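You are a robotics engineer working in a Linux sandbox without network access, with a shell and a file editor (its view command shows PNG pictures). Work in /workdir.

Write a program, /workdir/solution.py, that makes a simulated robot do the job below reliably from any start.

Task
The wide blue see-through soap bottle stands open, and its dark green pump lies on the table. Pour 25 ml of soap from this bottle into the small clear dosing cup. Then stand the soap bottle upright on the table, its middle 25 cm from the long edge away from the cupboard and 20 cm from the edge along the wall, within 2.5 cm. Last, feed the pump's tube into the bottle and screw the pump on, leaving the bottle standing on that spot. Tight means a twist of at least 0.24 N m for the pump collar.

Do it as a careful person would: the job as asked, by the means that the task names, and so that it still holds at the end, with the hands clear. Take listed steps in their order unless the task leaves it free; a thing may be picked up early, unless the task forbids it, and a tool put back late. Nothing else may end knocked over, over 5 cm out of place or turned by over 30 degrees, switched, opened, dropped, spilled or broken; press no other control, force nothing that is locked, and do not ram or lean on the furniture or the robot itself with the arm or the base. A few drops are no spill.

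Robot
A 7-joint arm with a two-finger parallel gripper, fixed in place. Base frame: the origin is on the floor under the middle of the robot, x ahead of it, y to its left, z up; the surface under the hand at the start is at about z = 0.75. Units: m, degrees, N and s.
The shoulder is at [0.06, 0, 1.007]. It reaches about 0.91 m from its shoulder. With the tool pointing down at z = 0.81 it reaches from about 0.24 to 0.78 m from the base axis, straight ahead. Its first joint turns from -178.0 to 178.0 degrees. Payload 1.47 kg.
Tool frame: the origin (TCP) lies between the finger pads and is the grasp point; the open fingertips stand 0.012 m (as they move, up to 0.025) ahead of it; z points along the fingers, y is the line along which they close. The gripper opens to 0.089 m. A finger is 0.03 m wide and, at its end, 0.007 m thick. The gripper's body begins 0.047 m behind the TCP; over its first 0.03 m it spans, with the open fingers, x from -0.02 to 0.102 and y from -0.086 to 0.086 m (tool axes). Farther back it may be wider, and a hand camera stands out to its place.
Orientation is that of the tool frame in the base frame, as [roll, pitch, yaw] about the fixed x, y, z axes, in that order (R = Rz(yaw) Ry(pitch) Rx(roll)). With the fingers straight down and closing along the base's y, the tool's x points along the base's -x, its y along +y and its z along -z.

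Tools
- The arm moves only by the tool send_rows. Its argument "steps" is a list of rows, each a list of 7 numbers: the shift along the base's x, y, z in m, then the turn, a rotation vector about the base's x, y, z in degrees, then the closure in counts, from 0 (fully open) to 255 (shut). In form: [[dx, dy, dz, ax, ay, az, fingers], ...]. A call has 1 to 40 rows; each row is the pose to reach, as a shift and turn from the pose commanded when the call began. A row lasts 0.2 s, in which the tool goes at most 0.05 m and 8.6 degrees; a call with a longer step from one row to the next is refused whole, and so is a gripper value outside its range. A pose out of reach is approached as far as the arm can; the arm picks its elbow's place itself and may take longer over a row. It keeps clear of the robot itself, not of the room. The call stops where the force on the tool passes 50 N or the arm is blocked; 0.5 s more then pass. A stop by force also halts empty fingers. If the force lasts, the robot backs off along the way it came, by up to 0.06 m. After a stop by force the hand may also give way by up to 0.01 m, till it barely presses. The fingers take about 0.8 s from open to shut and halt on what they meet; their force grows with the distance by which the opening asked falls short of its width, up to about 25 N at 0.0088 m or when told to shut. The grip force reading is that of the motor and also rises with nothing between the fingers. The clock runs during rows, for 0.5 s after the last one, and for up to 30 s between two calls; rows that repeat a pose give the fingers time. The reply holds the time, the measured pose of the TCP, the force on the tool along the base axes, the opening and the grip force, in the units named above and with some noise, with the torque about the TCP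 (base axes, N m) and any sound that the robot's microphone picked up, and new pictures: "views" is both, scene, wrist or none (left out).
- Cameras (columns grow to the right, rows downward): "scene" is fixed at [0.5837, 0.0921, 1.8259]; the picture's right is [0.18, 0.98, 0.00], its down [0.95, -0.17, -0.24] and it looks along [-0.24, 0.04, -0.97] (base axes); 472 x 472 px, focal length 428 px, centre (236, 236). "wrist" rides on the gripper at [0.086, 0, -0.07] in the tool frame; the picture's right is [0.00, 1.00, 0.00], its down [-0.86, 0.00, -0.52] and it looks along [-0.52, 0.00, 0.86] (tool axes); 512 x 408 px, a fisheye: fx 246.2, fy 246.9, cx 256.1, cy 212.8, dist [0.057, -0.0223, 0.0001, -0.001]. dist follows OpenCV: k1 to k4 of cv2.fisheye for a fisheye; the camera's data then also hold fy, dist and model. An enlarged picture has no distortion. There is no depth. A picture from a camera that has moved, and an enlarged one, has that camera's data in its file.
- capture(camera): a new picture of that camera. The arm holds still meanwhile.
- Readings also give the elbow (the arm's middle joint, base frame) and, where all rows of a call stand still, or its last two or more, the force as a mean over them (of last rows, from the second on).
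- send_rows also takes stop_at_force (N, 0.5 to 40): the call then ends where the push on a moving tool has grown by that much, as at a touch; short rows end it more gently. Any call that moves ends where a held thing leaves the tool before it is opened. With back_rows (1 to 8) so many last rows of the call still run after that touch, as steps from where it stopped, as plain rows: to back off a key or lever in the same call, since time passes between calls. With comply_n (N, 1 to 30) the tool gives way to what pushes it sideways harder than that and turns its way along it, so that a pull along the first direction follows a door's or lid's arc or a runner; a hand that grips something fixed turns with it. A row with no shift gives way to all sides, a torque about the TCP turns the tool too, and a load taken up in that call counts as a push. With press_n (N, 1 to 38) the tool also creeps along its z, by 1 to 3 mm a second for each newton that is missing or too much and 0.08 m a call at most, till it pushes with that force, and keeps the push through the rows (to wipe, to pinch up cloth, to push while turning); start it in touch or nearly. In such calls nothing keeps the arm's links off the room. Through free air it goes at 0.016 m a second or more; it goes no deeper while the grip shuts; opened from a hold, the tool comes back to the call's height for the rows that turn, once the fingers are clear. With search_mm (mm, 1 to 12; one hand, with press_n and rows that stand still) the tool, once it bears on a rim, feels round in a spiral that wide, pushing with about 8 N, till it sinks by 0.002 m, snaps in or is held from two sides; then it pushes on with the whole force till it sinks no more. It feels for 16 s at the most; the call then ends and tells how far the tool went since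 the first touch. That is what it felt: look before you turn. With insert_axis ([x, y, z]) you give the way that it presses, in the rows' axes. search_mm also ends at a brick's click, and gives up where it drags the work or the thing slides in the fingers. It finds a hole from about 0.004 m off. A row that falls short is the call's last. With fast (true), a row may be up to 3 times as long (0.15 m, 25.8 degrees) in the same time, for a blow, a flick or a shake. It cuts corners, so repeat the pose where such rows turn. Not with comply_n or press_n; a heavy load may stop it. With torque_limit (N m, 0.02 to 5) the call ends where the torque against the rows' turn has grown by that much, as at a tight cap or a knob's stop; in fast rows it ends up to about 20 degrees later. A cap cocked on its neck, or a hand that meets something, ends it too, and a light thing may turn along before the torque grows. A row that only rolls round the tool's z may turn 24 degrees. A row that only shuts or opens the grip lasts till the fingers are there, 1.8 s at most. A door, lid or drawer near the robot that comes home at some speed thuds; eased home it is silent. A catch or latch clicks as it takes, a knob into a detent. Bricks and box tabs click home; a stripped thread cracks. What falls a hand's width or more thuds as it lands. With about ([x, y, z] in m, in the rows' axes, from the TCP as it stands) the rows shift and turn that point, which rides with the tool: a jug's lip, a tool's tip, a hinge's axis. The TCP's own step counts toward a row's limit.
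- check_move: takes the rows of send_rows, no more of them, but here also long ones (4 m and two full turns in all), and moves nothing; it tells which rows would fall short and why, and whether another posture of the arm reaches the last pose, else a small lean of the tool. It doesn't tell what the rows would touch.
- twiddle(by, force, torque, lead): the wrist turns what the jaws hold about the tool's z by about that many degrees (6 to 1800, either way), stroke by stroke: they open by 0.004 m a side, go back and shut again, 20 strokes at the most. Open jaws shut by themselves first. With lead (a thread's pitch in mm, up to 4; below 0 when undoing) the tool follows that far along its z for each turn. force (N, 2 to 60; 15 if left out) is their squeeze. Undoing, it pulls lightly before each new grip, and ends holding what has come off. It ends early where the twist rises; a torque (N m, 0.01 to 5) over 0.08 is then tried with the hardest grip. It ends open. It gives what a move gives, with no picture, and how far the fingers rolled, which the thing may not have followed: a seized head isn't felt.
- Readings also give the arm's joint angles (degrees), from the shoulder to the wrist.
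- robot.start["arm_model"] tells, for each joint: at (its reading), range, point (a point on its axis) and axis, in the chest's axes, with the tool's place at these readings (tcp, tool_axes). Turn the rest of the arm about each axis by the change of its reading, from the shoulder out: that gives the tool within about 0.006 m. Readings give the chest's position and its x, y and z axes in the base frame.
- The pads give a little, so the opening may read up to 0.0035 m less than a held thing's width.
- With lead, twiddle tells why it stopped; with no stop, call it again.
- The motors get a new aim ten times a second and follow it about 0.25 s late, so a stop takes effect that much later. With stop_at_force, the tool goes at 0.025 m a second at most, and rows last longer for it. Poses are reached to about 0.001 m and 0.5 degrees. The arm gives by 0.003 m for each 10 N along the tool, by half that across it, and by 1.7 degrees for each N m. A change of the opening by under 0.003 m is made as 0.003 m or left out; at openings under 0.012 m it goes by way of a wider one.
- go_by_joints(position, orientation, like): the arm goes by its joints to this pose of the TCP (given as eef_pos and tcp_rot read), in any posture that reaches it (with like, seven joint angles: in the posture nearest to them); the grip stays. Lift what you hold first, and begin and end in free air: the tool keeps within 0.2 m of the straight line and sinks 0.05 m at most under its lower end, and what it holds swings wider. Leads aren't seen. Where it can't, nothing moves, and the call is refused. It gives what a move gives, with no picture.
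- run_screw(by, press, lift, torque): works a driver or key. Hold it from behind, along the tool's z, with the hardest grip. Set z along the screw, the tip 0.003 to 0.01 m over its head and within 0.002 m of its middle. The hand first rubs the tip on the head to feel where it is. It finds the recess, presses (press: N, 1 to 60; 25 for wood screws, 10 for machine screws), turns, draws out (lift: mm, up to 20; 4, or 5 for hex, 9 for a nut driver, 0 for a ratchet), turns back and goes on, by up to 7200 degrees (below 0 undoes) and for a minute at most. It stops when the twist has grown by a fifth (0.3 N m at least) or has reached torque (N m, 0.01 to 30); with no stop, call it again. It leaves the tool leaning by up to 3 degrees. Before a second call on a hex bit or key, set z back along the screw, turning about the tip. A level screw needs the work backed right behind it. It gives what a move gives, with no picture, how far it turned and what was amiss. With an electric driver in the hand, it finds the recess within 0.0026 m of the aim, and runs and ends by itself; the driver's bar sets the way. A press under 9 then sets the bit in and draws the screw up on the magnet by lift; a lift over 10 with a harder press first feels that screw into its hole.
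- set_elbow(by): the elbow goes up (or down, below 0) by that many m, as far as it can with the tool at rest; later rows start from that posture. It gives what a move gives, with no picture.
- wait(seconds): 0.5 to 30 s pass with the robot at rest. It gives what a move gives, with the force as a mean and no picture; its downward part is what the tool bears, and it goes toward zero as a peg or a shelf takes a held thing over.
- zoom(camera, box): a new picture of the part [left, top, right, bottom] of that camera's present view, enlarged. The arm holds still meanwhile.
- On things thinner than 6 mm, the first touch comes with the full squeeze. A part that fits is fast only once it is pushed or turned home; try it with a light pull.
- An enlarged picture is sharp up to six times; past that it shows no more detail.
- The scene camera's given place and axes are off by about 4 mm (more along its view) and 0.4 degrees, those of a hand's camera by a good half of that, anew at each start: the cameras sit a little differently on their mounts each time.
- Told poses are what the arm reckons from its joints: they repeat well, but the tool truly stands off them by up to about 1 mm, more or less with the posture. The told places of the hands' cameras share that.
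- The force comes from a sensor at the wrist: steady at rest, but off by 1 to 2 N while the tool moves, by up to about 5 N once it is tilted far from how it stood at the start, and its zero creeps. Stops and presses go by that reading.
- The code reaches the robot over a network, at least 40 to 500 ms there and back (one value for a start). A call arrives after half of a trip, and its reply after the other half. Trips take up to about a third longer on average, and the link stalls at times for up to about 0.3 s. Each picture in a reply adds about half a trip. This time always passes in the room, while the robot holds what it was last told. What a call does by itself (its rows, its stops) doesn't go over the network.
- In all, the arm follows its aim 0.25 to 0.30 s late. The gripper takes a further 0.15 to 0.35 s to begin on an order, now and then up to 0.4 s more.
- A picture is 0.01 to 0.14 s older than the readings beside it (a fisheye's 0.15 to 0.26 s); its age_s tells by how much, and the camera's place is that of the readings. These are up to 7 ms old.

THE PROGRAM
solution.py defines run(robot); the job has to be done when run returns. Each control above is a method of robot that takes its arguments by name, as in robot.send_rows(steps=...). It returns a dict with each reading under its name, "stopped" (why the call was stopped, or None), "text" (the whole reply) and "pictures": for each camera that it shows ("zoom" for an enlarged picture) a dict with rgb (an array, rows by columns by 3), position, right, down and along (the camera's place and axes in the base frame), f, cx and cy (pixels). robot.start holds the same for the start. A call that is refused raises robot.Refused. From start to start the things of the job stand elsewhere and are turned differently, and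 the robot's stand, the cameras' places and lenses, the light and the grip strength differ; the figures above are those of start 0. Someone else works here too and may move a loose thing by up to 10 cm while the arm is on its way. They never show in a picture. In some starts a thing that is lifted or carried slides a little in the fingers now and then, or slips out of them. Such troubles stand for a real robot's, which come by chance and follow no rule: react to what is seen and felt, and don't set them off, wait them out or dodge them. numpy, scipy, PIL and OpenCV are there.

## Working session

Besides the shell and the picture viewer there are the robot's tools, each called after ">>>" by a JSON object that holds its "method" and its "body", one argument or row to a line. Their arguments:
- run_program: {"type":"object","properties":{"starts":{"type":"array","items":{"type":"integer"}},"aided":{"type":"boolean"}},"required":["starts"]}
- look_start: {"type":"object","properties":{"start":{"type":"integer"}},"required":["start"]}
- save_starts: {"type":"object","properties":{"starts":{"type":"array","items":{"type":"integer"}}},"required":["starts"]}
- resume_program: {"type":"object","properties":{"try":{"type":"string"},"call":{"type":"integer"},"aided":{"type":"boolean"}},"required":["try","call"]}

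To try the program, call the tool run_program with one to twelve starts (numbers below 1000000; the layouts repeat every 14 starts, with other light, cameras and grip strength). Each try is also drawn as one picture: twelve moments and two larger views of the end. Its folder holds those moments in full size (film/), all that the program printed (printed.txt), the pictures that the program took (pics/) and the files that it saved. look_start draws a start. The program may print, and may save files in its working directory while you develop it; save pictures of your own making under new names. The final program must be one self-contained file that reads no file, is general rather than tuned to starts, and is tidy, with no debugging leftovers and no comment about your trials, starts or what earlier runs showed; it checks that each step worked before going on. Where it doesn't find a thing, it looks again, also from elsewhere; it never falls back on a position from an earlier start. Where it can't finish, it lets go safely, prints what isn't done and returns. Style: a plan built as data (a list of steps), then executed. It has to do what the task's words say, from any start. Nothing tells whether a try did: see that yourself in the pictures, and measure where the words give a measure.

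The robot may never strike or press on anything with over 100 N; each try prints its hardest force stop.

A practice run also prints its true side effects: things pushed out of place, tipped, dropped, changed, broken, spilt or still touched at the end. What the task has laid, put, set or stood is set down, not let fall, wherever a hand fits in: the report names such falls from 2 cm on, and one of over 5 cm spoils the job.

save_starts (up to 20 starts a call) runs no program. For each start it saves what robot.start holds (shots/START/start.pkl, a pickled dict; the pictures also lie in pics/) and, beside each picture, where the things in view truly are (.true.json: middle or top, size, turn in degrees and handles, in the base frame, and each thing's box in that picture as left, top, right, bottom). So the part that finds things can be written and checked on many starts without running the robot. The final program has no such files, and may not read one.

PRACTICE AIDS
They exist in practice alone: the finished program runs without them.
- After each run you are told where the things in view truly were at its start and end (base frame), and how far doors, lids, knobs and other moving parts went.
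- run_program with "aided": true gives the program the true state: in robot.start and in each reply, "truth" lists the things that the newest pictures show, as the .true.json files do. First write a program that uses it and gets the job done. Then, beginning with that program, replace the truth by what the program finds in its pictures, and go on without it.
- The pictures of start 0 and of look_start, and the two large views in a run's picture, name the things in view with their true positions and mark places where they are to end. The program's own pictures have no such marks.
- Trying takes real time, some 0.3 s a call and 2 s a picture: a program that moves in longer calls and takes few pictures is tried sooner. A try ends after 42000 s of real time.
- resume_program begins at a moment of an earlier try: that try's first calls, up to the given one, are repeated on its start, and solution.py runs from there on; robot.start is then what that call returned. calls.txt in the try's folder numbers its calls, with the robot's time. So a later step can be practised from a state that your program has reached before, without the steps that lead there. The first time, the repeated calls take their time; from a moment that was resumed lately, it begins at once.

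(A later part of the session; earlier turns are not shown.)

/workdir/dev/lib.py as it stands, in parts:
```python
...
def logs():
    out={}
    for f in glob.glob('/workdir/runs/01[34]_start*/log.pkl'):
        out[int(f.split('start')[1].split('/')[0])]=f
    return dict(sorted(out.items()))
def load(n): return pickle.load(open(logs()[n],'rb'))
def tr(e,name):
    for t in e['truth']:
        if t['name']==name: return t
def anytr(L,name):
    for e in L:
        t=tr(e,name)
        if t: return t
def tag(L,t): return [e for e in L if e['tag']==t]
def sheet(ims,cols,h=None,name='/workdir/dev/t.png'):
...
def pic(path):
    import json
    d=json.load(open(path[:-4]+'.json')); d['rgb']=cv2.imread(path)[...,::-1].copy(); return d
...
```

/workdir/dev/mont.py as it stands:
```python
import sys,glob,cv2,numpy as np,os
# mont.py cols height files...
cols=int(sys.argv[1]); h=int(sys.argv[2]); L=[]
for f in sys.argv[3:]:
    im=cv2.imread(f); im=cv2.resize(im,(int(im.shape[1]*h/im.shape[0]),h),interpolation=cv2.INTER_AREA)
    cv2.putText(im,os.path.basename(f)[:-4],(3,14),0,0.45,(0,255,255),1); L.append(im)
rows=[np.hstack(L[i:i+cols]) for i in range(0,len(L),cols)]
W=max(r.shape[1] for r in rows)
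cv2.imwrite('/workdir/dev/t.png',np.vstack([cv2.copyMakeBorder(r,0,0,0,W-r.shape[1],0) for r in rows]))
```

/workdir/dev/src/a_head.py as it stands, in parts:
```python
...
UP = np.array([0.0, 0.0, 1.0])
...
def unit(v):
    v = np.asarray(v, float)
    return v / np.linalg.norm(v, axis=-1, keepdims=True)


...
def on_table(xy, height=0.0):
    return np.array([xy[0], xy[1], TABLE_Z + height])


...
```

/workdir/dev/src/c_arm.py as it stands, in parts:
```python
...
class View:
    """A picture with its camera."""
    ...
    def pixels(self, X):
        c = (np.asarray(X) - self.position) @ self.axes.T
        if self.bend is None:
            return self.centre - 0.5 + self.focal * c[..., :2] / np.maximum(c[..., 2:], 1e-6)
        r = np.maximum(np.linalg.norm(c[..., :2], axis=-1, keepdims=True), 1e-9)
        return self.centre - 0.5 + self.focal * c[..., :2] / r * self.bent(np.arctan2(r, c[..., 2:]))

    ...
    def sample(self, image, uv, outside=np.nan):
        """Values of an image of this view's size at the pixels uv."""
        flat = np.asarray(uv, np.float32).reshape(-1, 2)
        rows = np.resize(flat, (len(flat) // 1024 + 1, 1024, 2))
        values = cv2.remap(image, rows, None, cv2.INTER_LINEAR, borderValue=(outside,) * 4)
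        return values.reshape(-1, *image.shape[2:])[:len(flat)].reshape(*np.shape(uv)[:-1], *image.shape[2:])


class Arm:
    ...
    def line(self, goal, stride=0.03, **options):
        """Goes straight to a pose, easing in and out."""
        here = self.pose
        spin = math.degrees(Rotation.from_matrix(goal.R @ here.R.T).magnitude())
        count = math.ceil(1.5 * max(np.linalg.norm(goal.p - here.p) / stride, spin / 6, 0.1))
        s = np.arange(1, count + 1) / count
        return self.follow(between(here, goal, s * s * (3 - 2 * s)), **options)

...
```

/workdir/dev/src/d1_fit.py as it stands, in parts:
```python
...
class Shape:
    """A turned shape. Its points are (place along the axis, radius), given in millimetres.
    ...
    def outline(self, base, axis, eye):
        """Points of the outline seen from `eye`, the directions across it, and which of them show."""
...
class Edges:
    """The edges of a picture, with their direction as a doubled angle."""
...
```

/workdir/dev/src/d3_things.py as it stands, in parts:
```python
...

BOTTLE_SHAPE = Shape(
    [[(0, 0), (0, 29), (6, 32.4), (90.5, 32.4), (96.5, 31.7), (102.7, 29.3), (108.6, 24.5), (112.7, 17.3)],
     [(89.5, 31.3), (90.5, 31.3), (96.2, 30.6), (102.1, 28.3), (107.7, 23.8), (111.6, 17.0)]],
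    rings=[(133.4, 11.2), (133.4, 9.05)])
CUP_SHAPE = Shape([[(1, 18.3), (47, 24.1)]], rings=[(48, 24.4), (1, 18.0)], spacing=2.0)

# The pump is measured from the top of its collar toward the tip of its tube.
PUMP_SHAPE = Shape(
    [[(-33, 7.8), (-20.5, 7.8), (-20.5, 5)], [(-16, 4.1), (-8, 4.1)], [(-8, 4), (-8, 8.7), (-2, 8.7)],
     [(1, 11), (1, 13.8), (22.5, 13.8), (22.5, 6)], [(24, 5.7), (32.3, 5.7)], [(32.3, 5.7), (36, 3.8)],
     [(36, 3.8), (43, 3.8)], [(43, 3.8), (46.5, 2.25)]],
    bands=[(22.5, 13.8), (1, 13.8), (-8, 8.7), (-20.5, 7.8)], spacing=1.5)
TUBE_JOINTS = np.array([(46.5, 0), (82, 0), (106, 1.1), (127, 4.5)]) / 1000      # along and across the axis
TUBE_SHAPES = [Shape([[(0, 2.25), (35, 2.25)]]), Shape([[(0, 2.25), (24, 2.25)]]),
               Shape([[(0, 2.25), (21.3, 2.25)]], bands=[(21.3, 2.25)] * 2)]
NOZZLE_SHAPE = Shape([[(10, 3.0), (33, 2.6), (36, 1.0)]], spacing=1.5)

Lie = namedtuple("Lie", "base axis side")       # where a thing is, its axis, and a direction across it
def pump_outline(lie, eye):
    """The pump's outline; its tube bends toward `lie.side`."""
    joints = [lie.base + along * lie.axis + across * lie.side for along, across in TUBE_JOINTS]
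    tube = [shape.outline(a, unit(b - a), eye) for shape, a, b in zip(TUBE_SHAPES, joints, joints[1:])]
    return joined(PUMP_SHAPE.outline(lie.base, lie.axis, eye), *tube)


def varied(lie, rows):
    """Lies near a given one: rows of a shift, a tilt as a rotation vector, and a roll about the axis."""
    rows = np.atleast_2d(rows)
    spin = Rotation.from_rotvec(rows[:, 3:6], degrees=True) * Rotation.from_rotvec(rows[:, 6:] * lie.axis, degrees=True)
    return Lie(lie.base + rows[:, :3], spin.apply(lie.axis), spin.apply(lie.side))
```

View /workdir/dev/t.png

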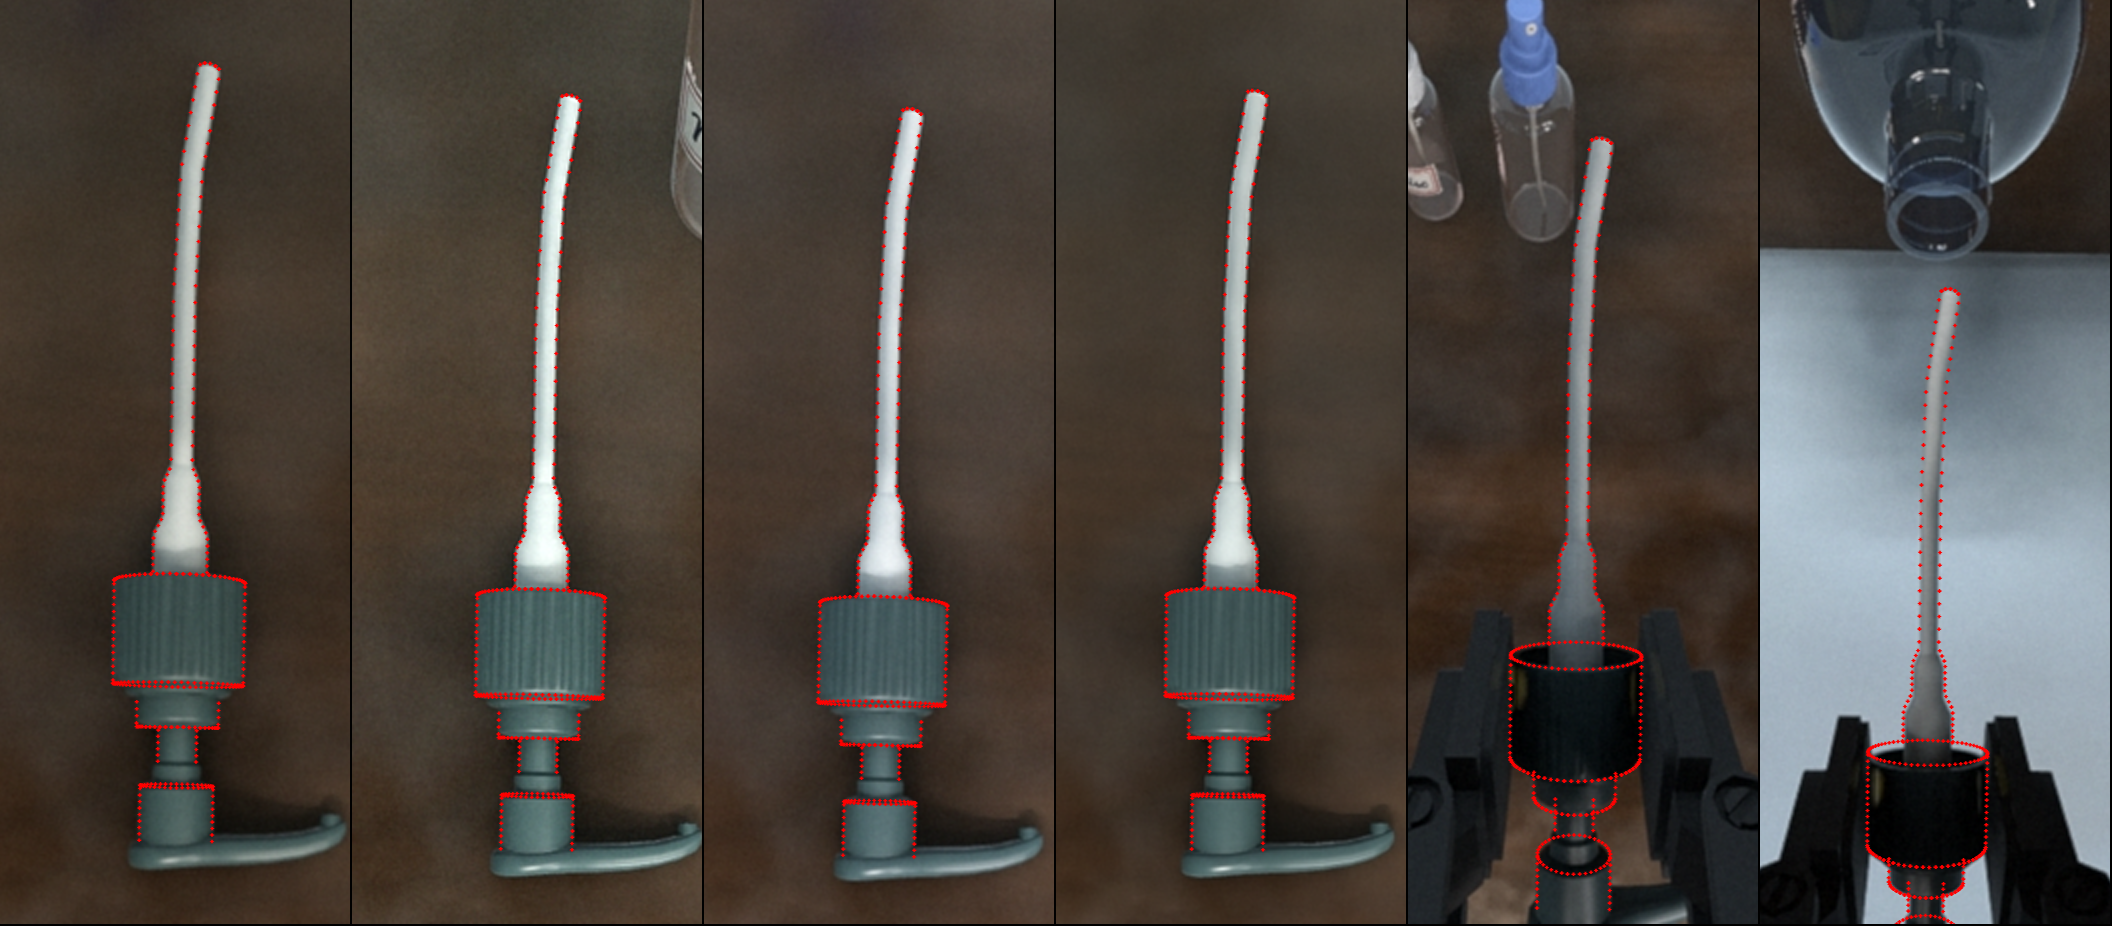

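```bash
cd /workdir; sed -i 's/(106, 1.1), (127, 4.5)/(106, 1.0), (127, 4.2)/' dev/src/d3_things.py; cat > dev/v11.py <<'EOF'
exec(open('/workdir/dev/lib.py').read())
obs=[]
for i,n in enumerate(logs()):
    L=load(n)
    for t,k in (('farcup:zoom',0),('cup:zoom',0),('farbottle:zoom',1),('hover:zoom',1),('at:zoom',1),('pump:zoom',2)):
        e=tag(L,t)[0]; v=View(e['pic']); E=Edges(v)
        if k<2:
            b=on_table(anytr(L,('dosing cup','soap pump bottle')[k])['centre']); S=(CUP_SHAPE,BOTTLE_SHAPE)[k]; h=(0.035,0.11)[k]
            x,s=E.fit(lambda r:S.outline(r,UP,v.position),b,[.012]*3,0.012*v.focal[0]/np.linalg.norm(b+h*UP-v.position))
            X,T=x+h*UP,b+h*UP
        else:
            tt=tr(e,'pump swivel'); o=np.array(tt['pivot']); ax=unit([0.02,0.993,0.115]); g=Lie(o,ax,unit(np.cross(ax,UP)))
            x,s=E.fit(lambda r:pump_outline(varied(g,r),v.position),np.zeros(7),[.01,.01,.01,3,0,3,40],22)
            l=varied(g,x); X,T=l.base[0]+0.015*l.axis[0],o+0.015*ax
        obs.append((i,k,X,T,v.position,e['pose'][1],t,s))
N=len(logs())
def res(p,full=False):
    sc=p[:3]; c=p[3:].reshape(N,6); r=[]
    for i,k,X,T,eye,R,t,s in obs:
        true_eye=eye-R@c[i,:3]/1000
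        pred=eye+Rotation.from_rotvec(R@c[i,3:],degrees=True).apply(T-true_eye)*(1+sc[k]/100)
        r.append((X-pred)*1000/(1.5 if 'far' in t else 0.7))
    if full: return np.array(r)
    return np.r_[np.ravel(r),(c/[2.5,2.5,3,.22,.22,.22]).ravel()]
o=optimize.least_squares(res,np.zeros(3+6*N),loss='soft_l1'); p=o.x
cov=np.linalg.inv(o.jac.T@o.jac); print('scale % (model too big)',p[:3],np.sqrt(np.diag(cov)[:3]))
c=p[3:].reshape(N,6); print(c.mean(0),c.std(0)); print(np.c_[list(logs()),c.round(1)])
r=res(p,True)
for t in sorted({x[6] for x in obs}):
    m=[x[6]==t for x in obs]; k=1.5 if 'far' in t else 0.7; print(t,(r[m].mean(0)*k).round(1),(r[m].std(0)*k).round(1),np.round(min(x[7] for x in obs if x[6]==t),2))
EOF
python3 dev/v11.py
```

```text
scale % (model too big) [-0.8642 -0.5752  0.8922] [0.1473 0.1289 0.1432]
[ 0.7659 -0.5005 -0.2173  0.0028 -0.0626  0.0577] [2.1612 1.321  2.7592 0.1054 0.0928 0.054 ]
[[ 0.   4.7  0.8 -1.6  0.  -0.1  0.1]
 [ 1.   0.1  0.4  3.7 -0.1 -0.2  0.1]
 [ 2.  -3.3  1.   5.7  0.  -0.2  0.1]
 [ 3.   0.1 -1.5  2.   0.  -0.1  0.1]
 [ 4.  -0.8 -2.4 -4.2  0.  -0.   0. ]
 [ 6.   3.5 -0.5  1.5 -0.2  0.1 -0.1]
 [ 7.   1.8 -1.1 -0.3  0.2  0.1  0.1]
 [ 8.  -0.7  0.6 -0.6 -0.2  0.1  0. ]
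 [ 9.  -1.7 -0.4 -1.2  0.1 -0.1  0.1]
 [10.   2.  -0.2 -3.5 -0.  -0.   0.1]
 [11.   3.3 -3.5 -1.3  0.1 -0.1  0.1]
 [12.   0.3 -0.6 -3.3 -0.1 -0.1  0.1]
 [13.   0.6  1.1  0.1  0.  -0.1  0. ]]
at:zoom [ 0.1 -0.2  0.4] [0.3 0.3 0.3] 0.6
cup:zoom [ 0.1 -0.5 -1.3] [0.6 0.4 0.4] 0.91
farbottle:zoom [ 0.7  0.8 -0.1] [0.7 2.3 1. ] 0.55
farcup:zoom [-1.2 -0.5  1.9] [1.9 0.7 1.5] 0.77
hover:zoom [ 0.  -0.3 -0. ] [0.2 0.3 0.3] 0.64
pump:zoom [-0.1  1.3  0.2] [0.3 0.4 0.5] 0.78
```

```bash
cd /workdir; python3 - <<'EOF'
s=open('dev/src/d3_things.py').read()
a=s.index('BOTTLE_SHAPE'); b=s.index('NOZZLE_SHAPE')
s=s[:a]+'''BOTTLE_SHAPE = Shape(
    [[(0, 0), (0, 29.1), (6, 32.55), (91, 32.55), (97, 31.9), (103.2, 29.4), (109.1, 24.6), (113.3, 17.4)],
     [(90, 31.45), (91, 31.45), (96.7, 30.8), (102.6, 28.4), (108.2, 23.9), (112.2, 17.1)]],
    rings=[(134, 11.25), (134, 9.1)])
CUP_SHAPE = Shape([[(1, 18.3), (47, 24.15)]], rings=[(48, 24.45), (1, 18.05)], spacing=2.0)

# The pump is measured from the top of its collar toward the tip of its tube.
PUMP_SHAPE = Shape(
    [[(-32.7, 7.7), (-20.3, 7.7), (-20.3, 5)], [(-16, 4.05), (-8, 4.05)], [(-7.9, 4), (-7.9, 8.6), (-2, 8.6)],
     [(1, 11), (1, 13.7), (22.3, 13.7), (22.3, 6)], [(24, 5.65), (32, 5.65)], [(32, 5.65), (35.7, 3.75)],
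     [(35.7, 3.75), (42.6, 3.75)], [(42.6, 3.75), (46.1, 2.2)]],
    bands=[(22.3, 13.7), (1, 13.7), (-7.9, 8.6), (-20.3, 7.7)], spacing=1.5)
TUBE_JOINTS = np.array([(46, 0), (81, 0), (105, 1.0), (125.9, 4.2)]) / 1000      # along and across the axis
TUBE_SHAPES = [Shape([[(0, 2.2), (35, 2.2)]]), Shape([[(0, 2.2), (24, 2.2)]]),
               Shape([[(0, 2.2), (21.1, 2.2)]], bands=[(21.1, 2.2)] * 2)]
'''+s[b:]
open('dev/src/d3_things.py','w').write(s)
EOF
python3 dev/mont.py 6 340 $(ls runs/007_start2/pics/*zoom.png | head -n 30 | awk 'NR%2==0') runs/008_start2/pics/114_zoom.png runs/008_start2/pics/119_zoom.png; ls runs/007_start2/pics/*zoom.png | wc -l
```

```text
18
```

View /workdir/dev/t.png

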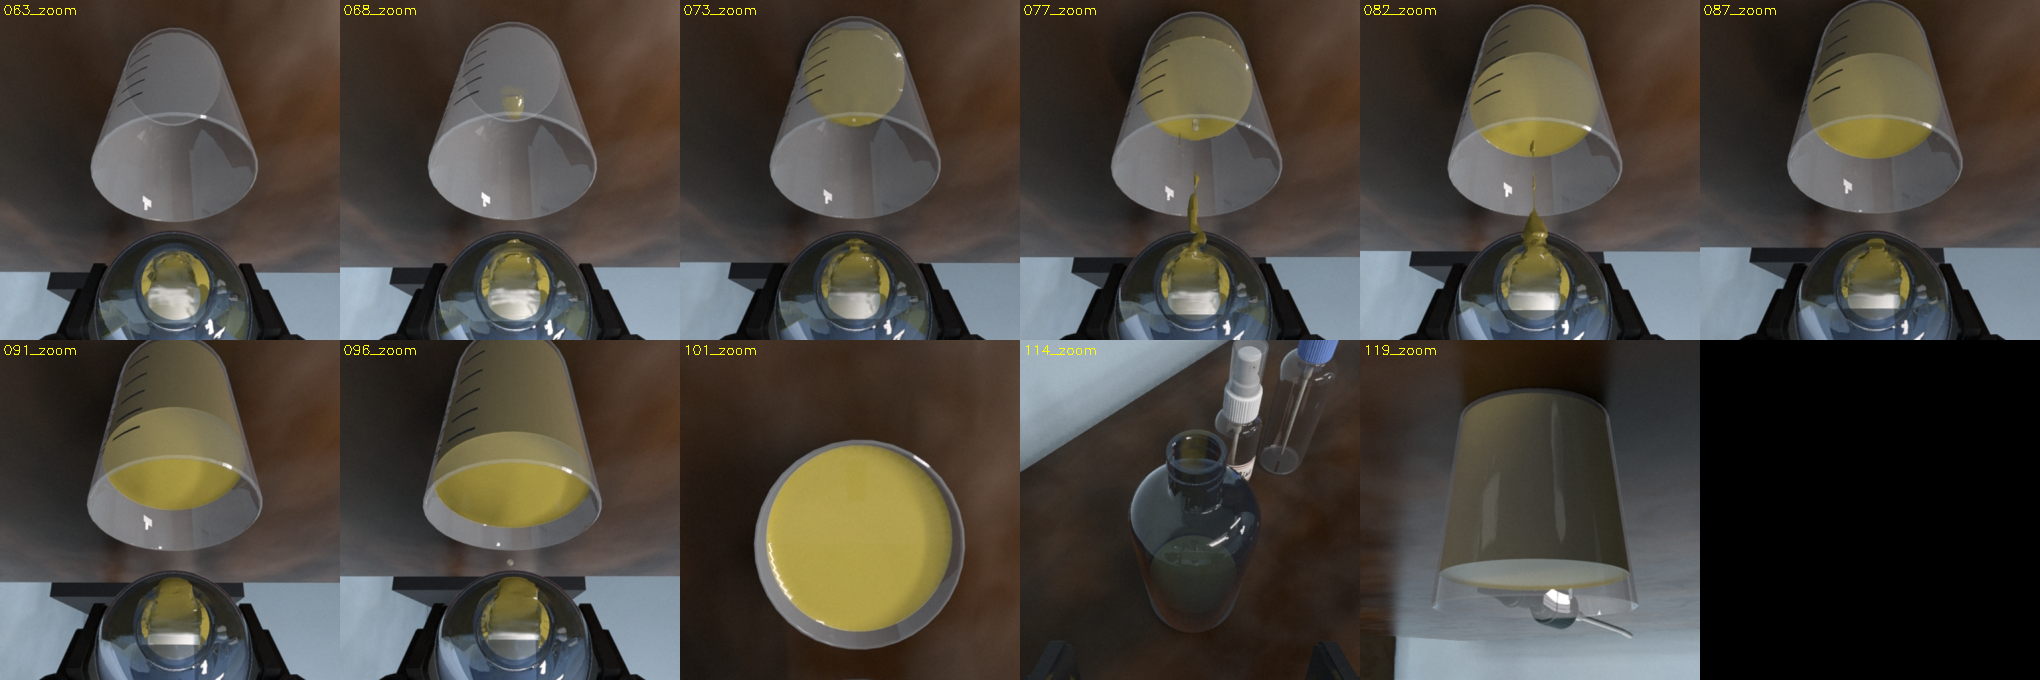

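```bash
cd /workdir; cat > dev/v12.py <<'EOF'
exec(open('/workdir/dev/lib.py').read())
c=on_table(anytr(load(2),'dosing cup')['centre']); ims=[]
def wall(v,b,H,A,inset):
    toward=unit((v.position-b)*[1,1,0]); out=np.cos(A)[...,None]*toward+np.sin(A)[...,None]*np.cross(UP,toward)
    return v.pixels(b+H[...,None]*UP+(0.01835+ (0.02445-0.01835)*H/0.048-inset)[...,None]*out)
for f in sorted(glob.glob('/workdir/runs/007_start2/pics/*zoom.png'))[:-1]:
    v=View(pic(f)); E=Edges(v)
    b,s=E.fit(lambda r:CUP_SHAPE.outline(r,UP,v.position),c,[.012]*3,40)
    H,A=np.meshgrid(np.arange(0,0.048,0.0001),np.radians(np.arange(-90,270,0.5)),indexing='ij')
    im=v.sample(v.rgb,wall(v,b,H,A,np.where(np.cos(A)<0,0.0007,0)),0)
    l=np.log(im+4); y=(l[...,0]+l[...,1])/2-l[...,2]
    a=np.degrees(A[0]); cols=(np.abs(a-180)>12)&(np.abs(a-180)<50)
    prof=np.median(y[:,cols],axis=1); lo=np.median(prof[-30:]); hi=np.percentile(prof,99)
    lev=np.nonzero(prof>lo+0.2)[0]
    print(f[-12:],((b-c)*1000).round(1),round(s,2),'lo %.2f hi %.2f'%(lo,hi),'level',lev[-1]/10 if len(lev) else 0, prof[10::40].round(2)[:11])
    if f[-12:-9] in ('063','077','087','091'):
        im=np.clip(im*1.4,0,255).astype(np.uint8)
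        for k in range(0,48,5): cv2.line(im,(0,k*10),(15,k*10),(255,0,0),1); cv2.putText(im,str(k),(17,k*10+4),0,0.4,(255,0,0),1)
        ims.append(im)
    if f[-12:-9] in ('063','068','091'):
        g=im[...,1].astype(float); d=cv2.GaussianBlur(g,(0,0),8)-g
        for a0 in (45,55,-45,-55):
            p=d[:,int((a0+90)*2)-6:int((a0+90)*2)+6].mean(1); pk=[i/10 for i in range(5,470) if p[i]==p[max(0,i-20):i+20].max() and p[i]>12]
            if len(pk)>3: print('   marks',a0,pk)
sheet(ims,2)
EOF
python3 dev/v12.py
```

```text
061_zoom.png [-6.1 -2.  -2.2] 0.75 lo -0.02 hi 0.02 level 0 [-0.02  0.02  0.02  0.01  0.    0.    0.   -0.   -0.01 -0.01 -0.02]
063_zoom.png [-6.2 -1.9 -2.4] 0.76 lo -0.02 hi 0.02 level 0 [-0.02  0.02  0.02  0.01  0.01  0.   -0.   -0.01 -0.01 -0.01 -0.02]
066_zoom.png [-6.2 -1.7 -2.2] 0.76 lo -0.02 hi 0.02 level 0 [-0.02  0.01  0.02  0.01  0.01  0.   -0.   -0.   -0.01 -0.01 -0.02]
068_zoom.png [-6.4 -1.8 -2.1] 0.76 lo -0.02 hi 0.02 level 0 [-0.02  0.01  0.02  0.01  0.    0.01  0.   -0.   -0.01 -0.01 -0.02]
070_zoom.png [-6.6 -2.6 -1.8] 0.72 lo -0.02 hi 0.05 level 0 [-0.01 -0.    0.01  0.01  0.    0.    0.   -0.   -0.   -0.01 -0.01]
073_zoom.png [-6.7 -1.9 -2.1] 0.71 lo -0.02 hi 0.51 level 6.6 [ 0.31  0.51  0.01  0.01  0.01  0.   -0.   -0.   -0.01 -0.01 -0.01]
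075_zoom.png [-6.7 -1.6 -2. ] 0.67 lo -0.02 hi 0.35 level 7.3 [ 0.35  0.3   0.01  0.01  0.01 -0.    0.01  0.   -0.   -0.01 -0.01]
077_zoom.png [-6.6 -1.7 -1.8] 0.65 lo -0.02 hi 0.83 level 14.6 [ 0.34  0.33  0.82  0.77 -0.    0.   -0.   -0.01 -0.   -0.01 -0.01]
080_zoom.png [-6.3 -1.7 -1.7] 0.64 lo -0.03 hi 0.82 level 16.1 [ 0.35  0.36  0.4   0.82  0.02  0.   -0.   -0.   -0.01 -0.01 -0.01]
082_zoom.png [-6.5 -1.8 -1.6] 0.64 lo -0.02 hi 0.83 level 23.6 [ 0.38  0.37  0.42  0.82  0.83  0.83  0.   -0.   -0.   -0.01 -0.01]
084_zoom.png [-6.8 -2.  -1.5] 0.66 lo -0.02 hi 0.83 level 24.3 [ 0.39  0.39  0.4   0.82  0.83  0.83  0.01  0.   -0.01 -0.01 -0.01]
087_zoom.png [-6.6 -1.9 -1.3] 0.65 lo -0.02 hi 0.84 level 25.8 [ 0.4   0.42  0.38  0.82  0.83  0.83  0.74 -0.   -0.   -0.01 -0.01]
089_zoom.png [-6.5 -2.  -1.4] 0.6 lo -0.02 hi 0.84 level 26.6 [ 0.42  0.44  0.35  0.74  0.83  0.83  0.83 -0.   -0.   -0.   -0.01]
091_zoom.png [-6.6 -1.9 -1.4] 0.62 lo -0.02 hi 0.84 level 31.9 [ 0.42  0.43  0.4   0.68  0.83  0.83  0.83  0.84 -0.   -0.   -0.01]
094_zoom.png [-7.2 -1.8 -1.5] 0.58 lo -0.02 hi 0.83 level 32.7 [ 0.42  0.43  0.43  0.4   0.82  0.83  0.83  0.83  0.05 -0.01 -0.01]
096_zoom.png [-6.7 -1.9 -1. ] 0.61 lo -0.02 hi 0.83 level 39.5 [ 0.37  0.41  0.43  0.41  0.82  0.83  0.83  0.83  0.83  0.83 -0.01]
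099_zoom.png [-6.1 -1.8 -3.5] 0.67 lo -0.02 hi 0.83 level 40.5 [0.78 0.77 0.77 0.77 0.77 0.76 0.76 0.78 0.83 0.83 0.03]
```

View /workdir/dev/t.png

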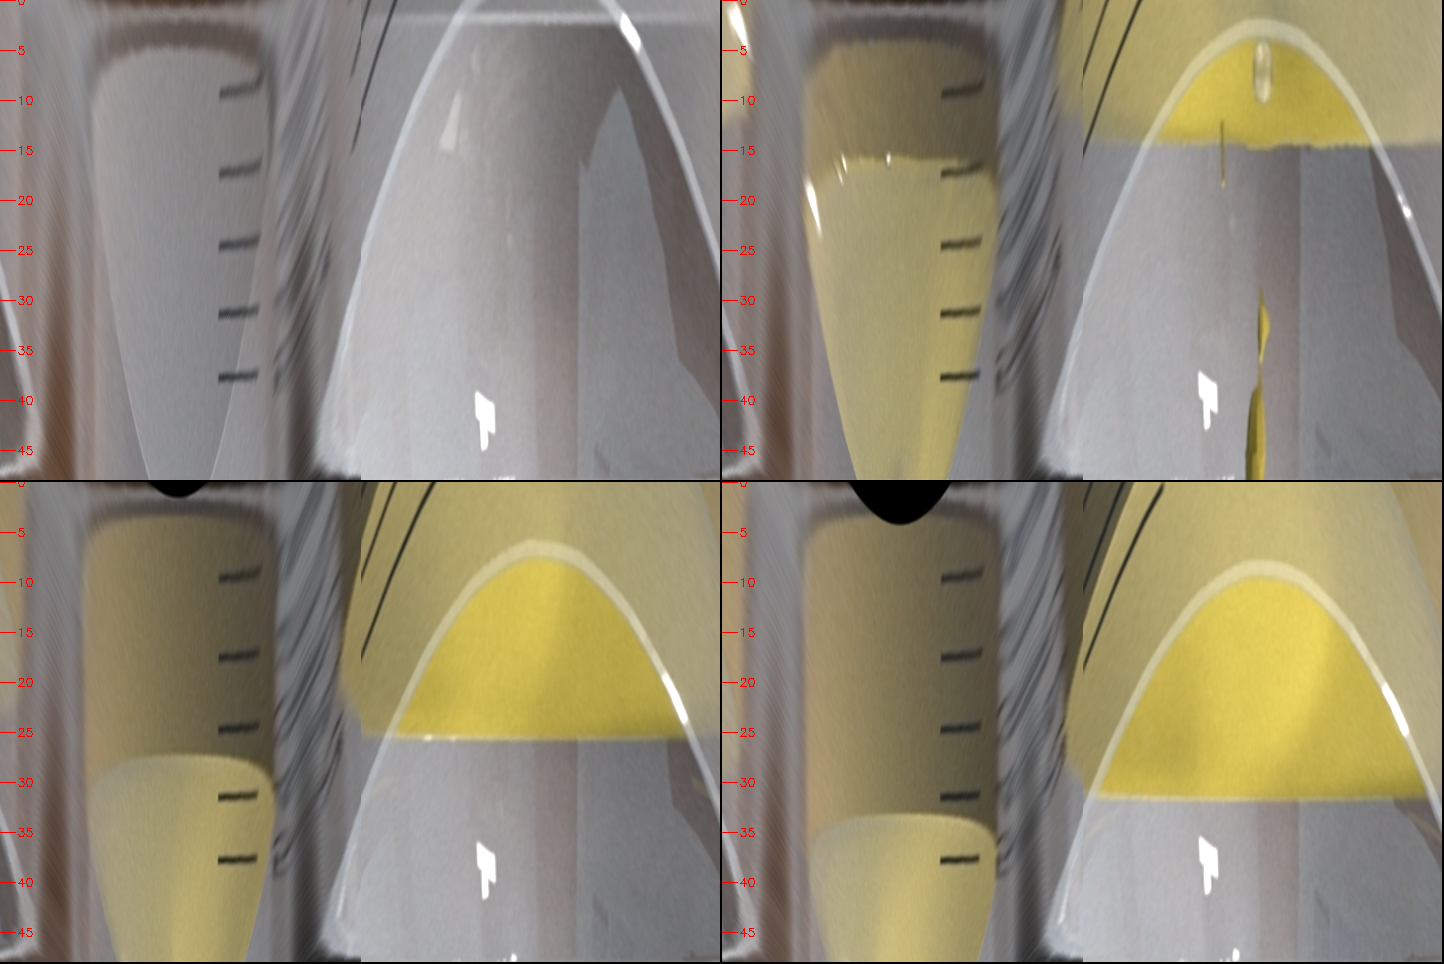

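```bash
cd /workdir; cat runs/010_start2/solution.py | sed -n '/^def run/,$p'; echo ------; cat runs/011_start2/solution.py | sed -n '/^def run/,$p'; echo -----; cat runs/012_start2/solution.py | sed -n '/^def run/,$p'; cut -c1-230 runs/012_start2/printed.txt | grep -v '^   ' | sed 's/ q \[[^]]*\]//' | tail -n 24
```

```text
def run(robot):
    room=Room(); room.wall=(np.array([0,1.]),0.65); room.unseen_top=TABLE_Z
    room.things={'s':[(0.623,0.496,0.02,0.12),(0.685,0.486,0.02,0.135)],'cup':[(0.529,0.003,0.025,0.05)],'bottle':[(0.53,0.449,0.033,0.11),(0.53,0.449,0.013,0.134)]}
    A = resumed_arm(robot, room, 2)
    P=A.pose
    t=P.R.T@unit([0.012,0.994,0.107]); piv=P.R.T@(np.array([0.7033,0.224,0.9638])-P.p); print(t,piv)
    held=np.array([[*(piv+t*s),0.015] for s in np.linspace(-0.02,0.12,6)])
    b=np.array([0.5302,0.4492,0.884])
    def at(az,s,off=np.zeros(3)):
        R=hand_axes(az,29)@turn([0,0,1],180); R=turn_onto(R@t,-UP)@R
        return Pose(b+off+UP*s-R@piv,R)
    paths={az:[at(az,s) for s in (0.17,0.1,0.05,0.02)] for az in range(-60,170,15)}
    ch=A.planner.choices(paths,A.q,np.vstack([HAND_BALLS,FINGER_BALLS]),ignore=['bottle'])
    seen=set()
    for c in ch:
        if c.key not in seen: print(round(c.cost,2),c.key,c.q.round(0)); seen.add(c.key)
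    az=ch[0].key
    print(A.travel(ch[0].q,np.vstack([HAND_BALLS,held]))); say(A,'above'); pumpinfo(A.reply)
    A.line(at(az,0.145),views='both'); say(A,'tip'); pumpinfo(A.reply)
    robot.zoom(camera='wrist',box=[106,0,406,300])
    for s in (0.11,0.07,0.04):
        A.line(at(az,s),stop_at_force=3,views='wrist'); say(A,f'{s}'); pumpinfo(A.reply)
    robot.zoom(camera='wrist',box=[176,170,336,330])
    A.line(at(az,0.005),stop_at_force=4,views='wrist'); say(A,f'seat'); pumpinfo(A.reply)
    robot.zoom(camera='wrist',box=[176,170,336,330])
    A.open_to(0.055); A.picture(); say(A,'open'); pumpinfo(A.reply)
    A.line(shifted(A.pose,-0.06*A.pose.R[:,2]),views='wrist'); pumpinfo(A.reply)
    A.close_up(b,0.045)
------
def run(robot):
    room=Room(); room.wall=(np.array([0,1.]),0.65); room.unseen_top=TABLE_Z
    room.things={'s':[(0.623,0.496,0.02,0.12),(0.685,0.486,0.02,0.135)],'cup':[(0.529,0.003,0.025,0.05)],'bottle':[(0.53,0.449,0.033,0.11),(0.53,0.449,0.04,0.175)]}
    A = resumed_arm(robot, room, 2)
    b=np.array([0.531,0.450,0.890])
    A.open_to(0.06)
    A.line(shifted(A.pose,0.12*UP))
    az=168
    top=Pose(b+0.08*UP,hand_axes(az,90))
    q,ok=A.linkage.solve(top.p[None],top.R[None],np.array([[44,10,0,100,0,80,-124.]]),40); print(q,ok)
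    print(A.travel(q[0],np.vstack([HAND_BALLS,FINGER_BALLS]))); say(A,'top'); A.picture(); A.close_up(b,0.05)
    for k in range(5):
        A.line(Pose(b,hand_axes(az,90)),stop_at_force=5); say(A,'at'); pumpinfo(A.reply)
        A.shut(); A.picture(); say(A,'shut'); pumpinfo(A.reply)
        A.call('send_rows',steps=[[0,0,0,0,0,0,255]]*5,press_n=18); say(A,'press'); pumpinfo(A.reply)
        A.call('send_rows',steps=[[0,0,0,0,0,-10*i,255] for i in range(1,19)],press_n=18,torque_limit=0.3,views='wrist'); say(A,'turn'); pumpinfo(A.reply)
        st=A.reply['stopped']; z=A.pose.p[2]
        A.open_to(0.06); say(A,'open'); pumpinfo(A.reply)
        A.line(shifted(A.pose,0.06*UP)); pumpinfo(A.reply)
        if st: break
        A.line(Pose(b+0.06*UP,hand_axes(az-90,90))); A.line(Pose(b+0.06*UP,hand_axes(az,90)),views='wrist')
-----
def run(robot):
    room=Room(); room.wall=(np.array([0,1.]),0.65); room.unseen_top=TABLE_Z
    A = resumed_arm(robot, room, 2)
    b=np.array([0.531,0.452,0.887]); az=170
    A.line(Pose(b+0.06*UP,hand_axes(az-90,90))); A.line(Pose(b+0.06*UP,hand_axes(az,90)))
    A.line(Pose(b,hand_axes(az,90)),stop_at_force=5); A.shut(); A.rest(1); say(A,'shut'); pumpinfo(A.reply)
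    for F in (25,32,38):
        A.call('send_rows',steps=[[0,0,0,0,0,0,255]]*10,press_n=F); say(A,f'press{F}'); pumpinfo(A.reply)
        for k in range(3):
            A.call('send_rows',steps=[[0,0,0,0,0,-2*i,255] for i in range(1,9)],press_n=F); say(A,'turn'); pumpinfo(A.reply)
        A.rest(1); say(A,'rest')
    A.close_up(b,0.04)
    for k in range(3):
        A.call('send_rows',steps=[[0,0,-0.001,0,0,0,255]]*2); say(A,'more')
        A.call('send_rows',steps=[[0,0,0,0,0,-2*i,255] for i in range(1,9)]); say(A,'turn'); pumpinfo(A.reply)
    A.open_to(0.06); say(A,'open'); pumpinfo(A.reply)
    A.line(shifted(A.pose,0.06*UP)); pumpinfo(A.reply)
shut t 318.2 [0.5313, 0.4521, 0.8877] [-179.8, -0.2, 170.3] F [-0.22, 0.47, -0.17] T [-0.09, -0.03, 0.0] w 0.0271 27.3 None {}
press25 t 320.8 [0.5328, 0.4538, 0.8876] [179.7, 0.3, 170.2] F [-3.78, -3.24, 20.3] T [-0.42, 0.3, 0.01] w 0.0271 27.0 None {}
turn t 323.1 [0.5358, 0.4547, 0.8873] [179.1, 0.8, 154.5] F [0.5, -1.1, 25.1] T [-0.48, 0.13, 0.24] w 0.0271 28.0 None {}
turn t 325.3 [0.5362, 0.4543, 0.8871] [179.0, 0.5, 138.3] F [0.7, -1.8, 25.3] T [-0.49, 0.02, 0.23] w 0.0271 28.0 None {}
turn t 327.5 [0.5364, 0.4539, 0.8869] [178.9, 0.0, 122.4] F [1.2, -2.1, 25.3] T [-0.49, 0.21, 0.24] w 0.0277 28.0 None {}
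rest t 329.1 [0.5363, 0.4539, 0.8869] [178.9, 0.0, 122.3] F [1.13, -1.98, 25.26] T [-0.49, 0.21, 0.18] w 0.0277 27.5 None {}
press32 t 331.7 [0.5364, 0.454, 0.8869] [178.9, -0.1, 122.1] F [-2.8, -4.94, 31.13] T [-0.5, 0.28, 0.1] w 0.0277 28.1 None {}
turn t 333.9 [0.537, 0.455, 0.8849] [178.8, -0.4, 106.4] F [-0.5, -2.6, 32.5] T [-0.46, 0.41, 0.25] w 0.0277 28.1 None {}
turn t 336.1 [0.537, 0.4551, 0.8849] [179.0, -1.0, 90.5] F [-0.9, -2.8, 32.1] T [-0.43, 0.39, 0.27] w 0.0277 27.9 None {}
turn t 338.4 [0.5364, 0.4552, 0.885] [179.3, -1.3, 74.7] F [-0.5, -1.8, 31.7] T [-0.37, 0.36, 0.31] w 0.0277 27.9 None {}
rest t 339.9 [0.5364, 0.4553, 0.885] [179.3, -1.4, 74.3] F [-0.58, -1.61, 31.8] T [-0.32, 0.36, 0.13] w 0.0277 28.4 None {}
press38 t 342.5 [0.5367, 0.4556, 0.8849] [179.4, -1.7, 74.2] F [-2.8, -3.63, 37.36] T [-0.32, 0.52, 0.08] w 0.0277 27.7 None {}
turn t 344.8 [0.537, 0.4583, 0.8846] [179.8, -2.3, 58.7] F [-3.0, -0.8, 37.8] T [-0.12, 0.23, 0.31] w 0.0277 27.8 None {}
turn t 347.0 [0.5382, 0.4592, 0.8846] [-180.0, -2.7, 42.7] F [-1.4, -0.2, 38.3] T [-0.16, 0.01, 0.28] w 0.0277 27.6 None {}
turn t 349.7 [0.5395, 0.4582, 0.8848] [-179.7, -2.8, 26.7] F [-0.7, -0.2, 2.0] T [-0.18, 0.03, -0.03] w 0.0277 28.1 stopped in row 8: the arm was blocked; the commanded pose is now the 
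rest t 351.3 [0.5398, 0.4587, 0.8848] [-179.7, -2.9, 26.7] F [-0.29, 0.61, 2.18] T [-0.21, 0.01, -0.03] w 0.0277 27.8 None {'stops so far': 1}
more t 352.4 [0.5398, 0.4587, 0.8848] [-179.7, -2.9, 26.7] F [-0.6, 0.2, 3.3] T [-0.23, 0.04, -0.02] w 0.0277 28.2 None {'stops so far': 1}
turn t 354.7 [0.5402, 0.4588, 0.8849] [-179.8, -3.0, 10.7] F [-0.2, 0.1, 2.8] T [-0.17, 0.06, 0.04] w 0.0277 28.3 None {'stops so far': 1}
more t 355.7 [0.5404, 0.459, 0.8849] [-179.8, -3.0, 10.7] F [-0.6, -0.2, 4.3] T [-0.2, 0.08, 0.0] w 0.0277 27.9 None {'stops so far': 1}
turn t 357.9 [0.5406, 0.458, 0.8847] [-179.8, -3.1, -5.2] F [0.4, -0.3, 5.1] T [-0.17, 0.08, 0.04] w 0.0277 28.1 None {'stops so far': 1}
more t 358.9 [0.5407, 0.4585, 0.8847] [-179.8, -3.2, -5.3] F [1.0, 0.2, 6.0] T [-0.17, 0.1, 0.01] w 0.0277 28.0 None {'stops so far': 1}
turn t 361.1 [0.5411, 0.4583, 0.8847] [-179.8, -3.1, -21.1] F [0.1, -0.6, 6.1] T [-0.18, 0.11, 0.06] w 0.0277 27.8 None {'stops so far': 1}
open t 363.4 [0.541, 0.4581, 0.8848] [-179.8, -3.1, -21.2] F [0.17, 0.68, -0.15] T [-0.11, 0.0, 0.0] w 0.0604 0.1 None {'stops so far': 1}
```

```bash
cd /workdir
python3 dev/mont.py 3 500 runs/011_start2/pics/157_zoom.png runs/012_start2/pics/234_zoom.png runs/011_start2/pics/161_wrist.png
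```

```text
(no output)
```

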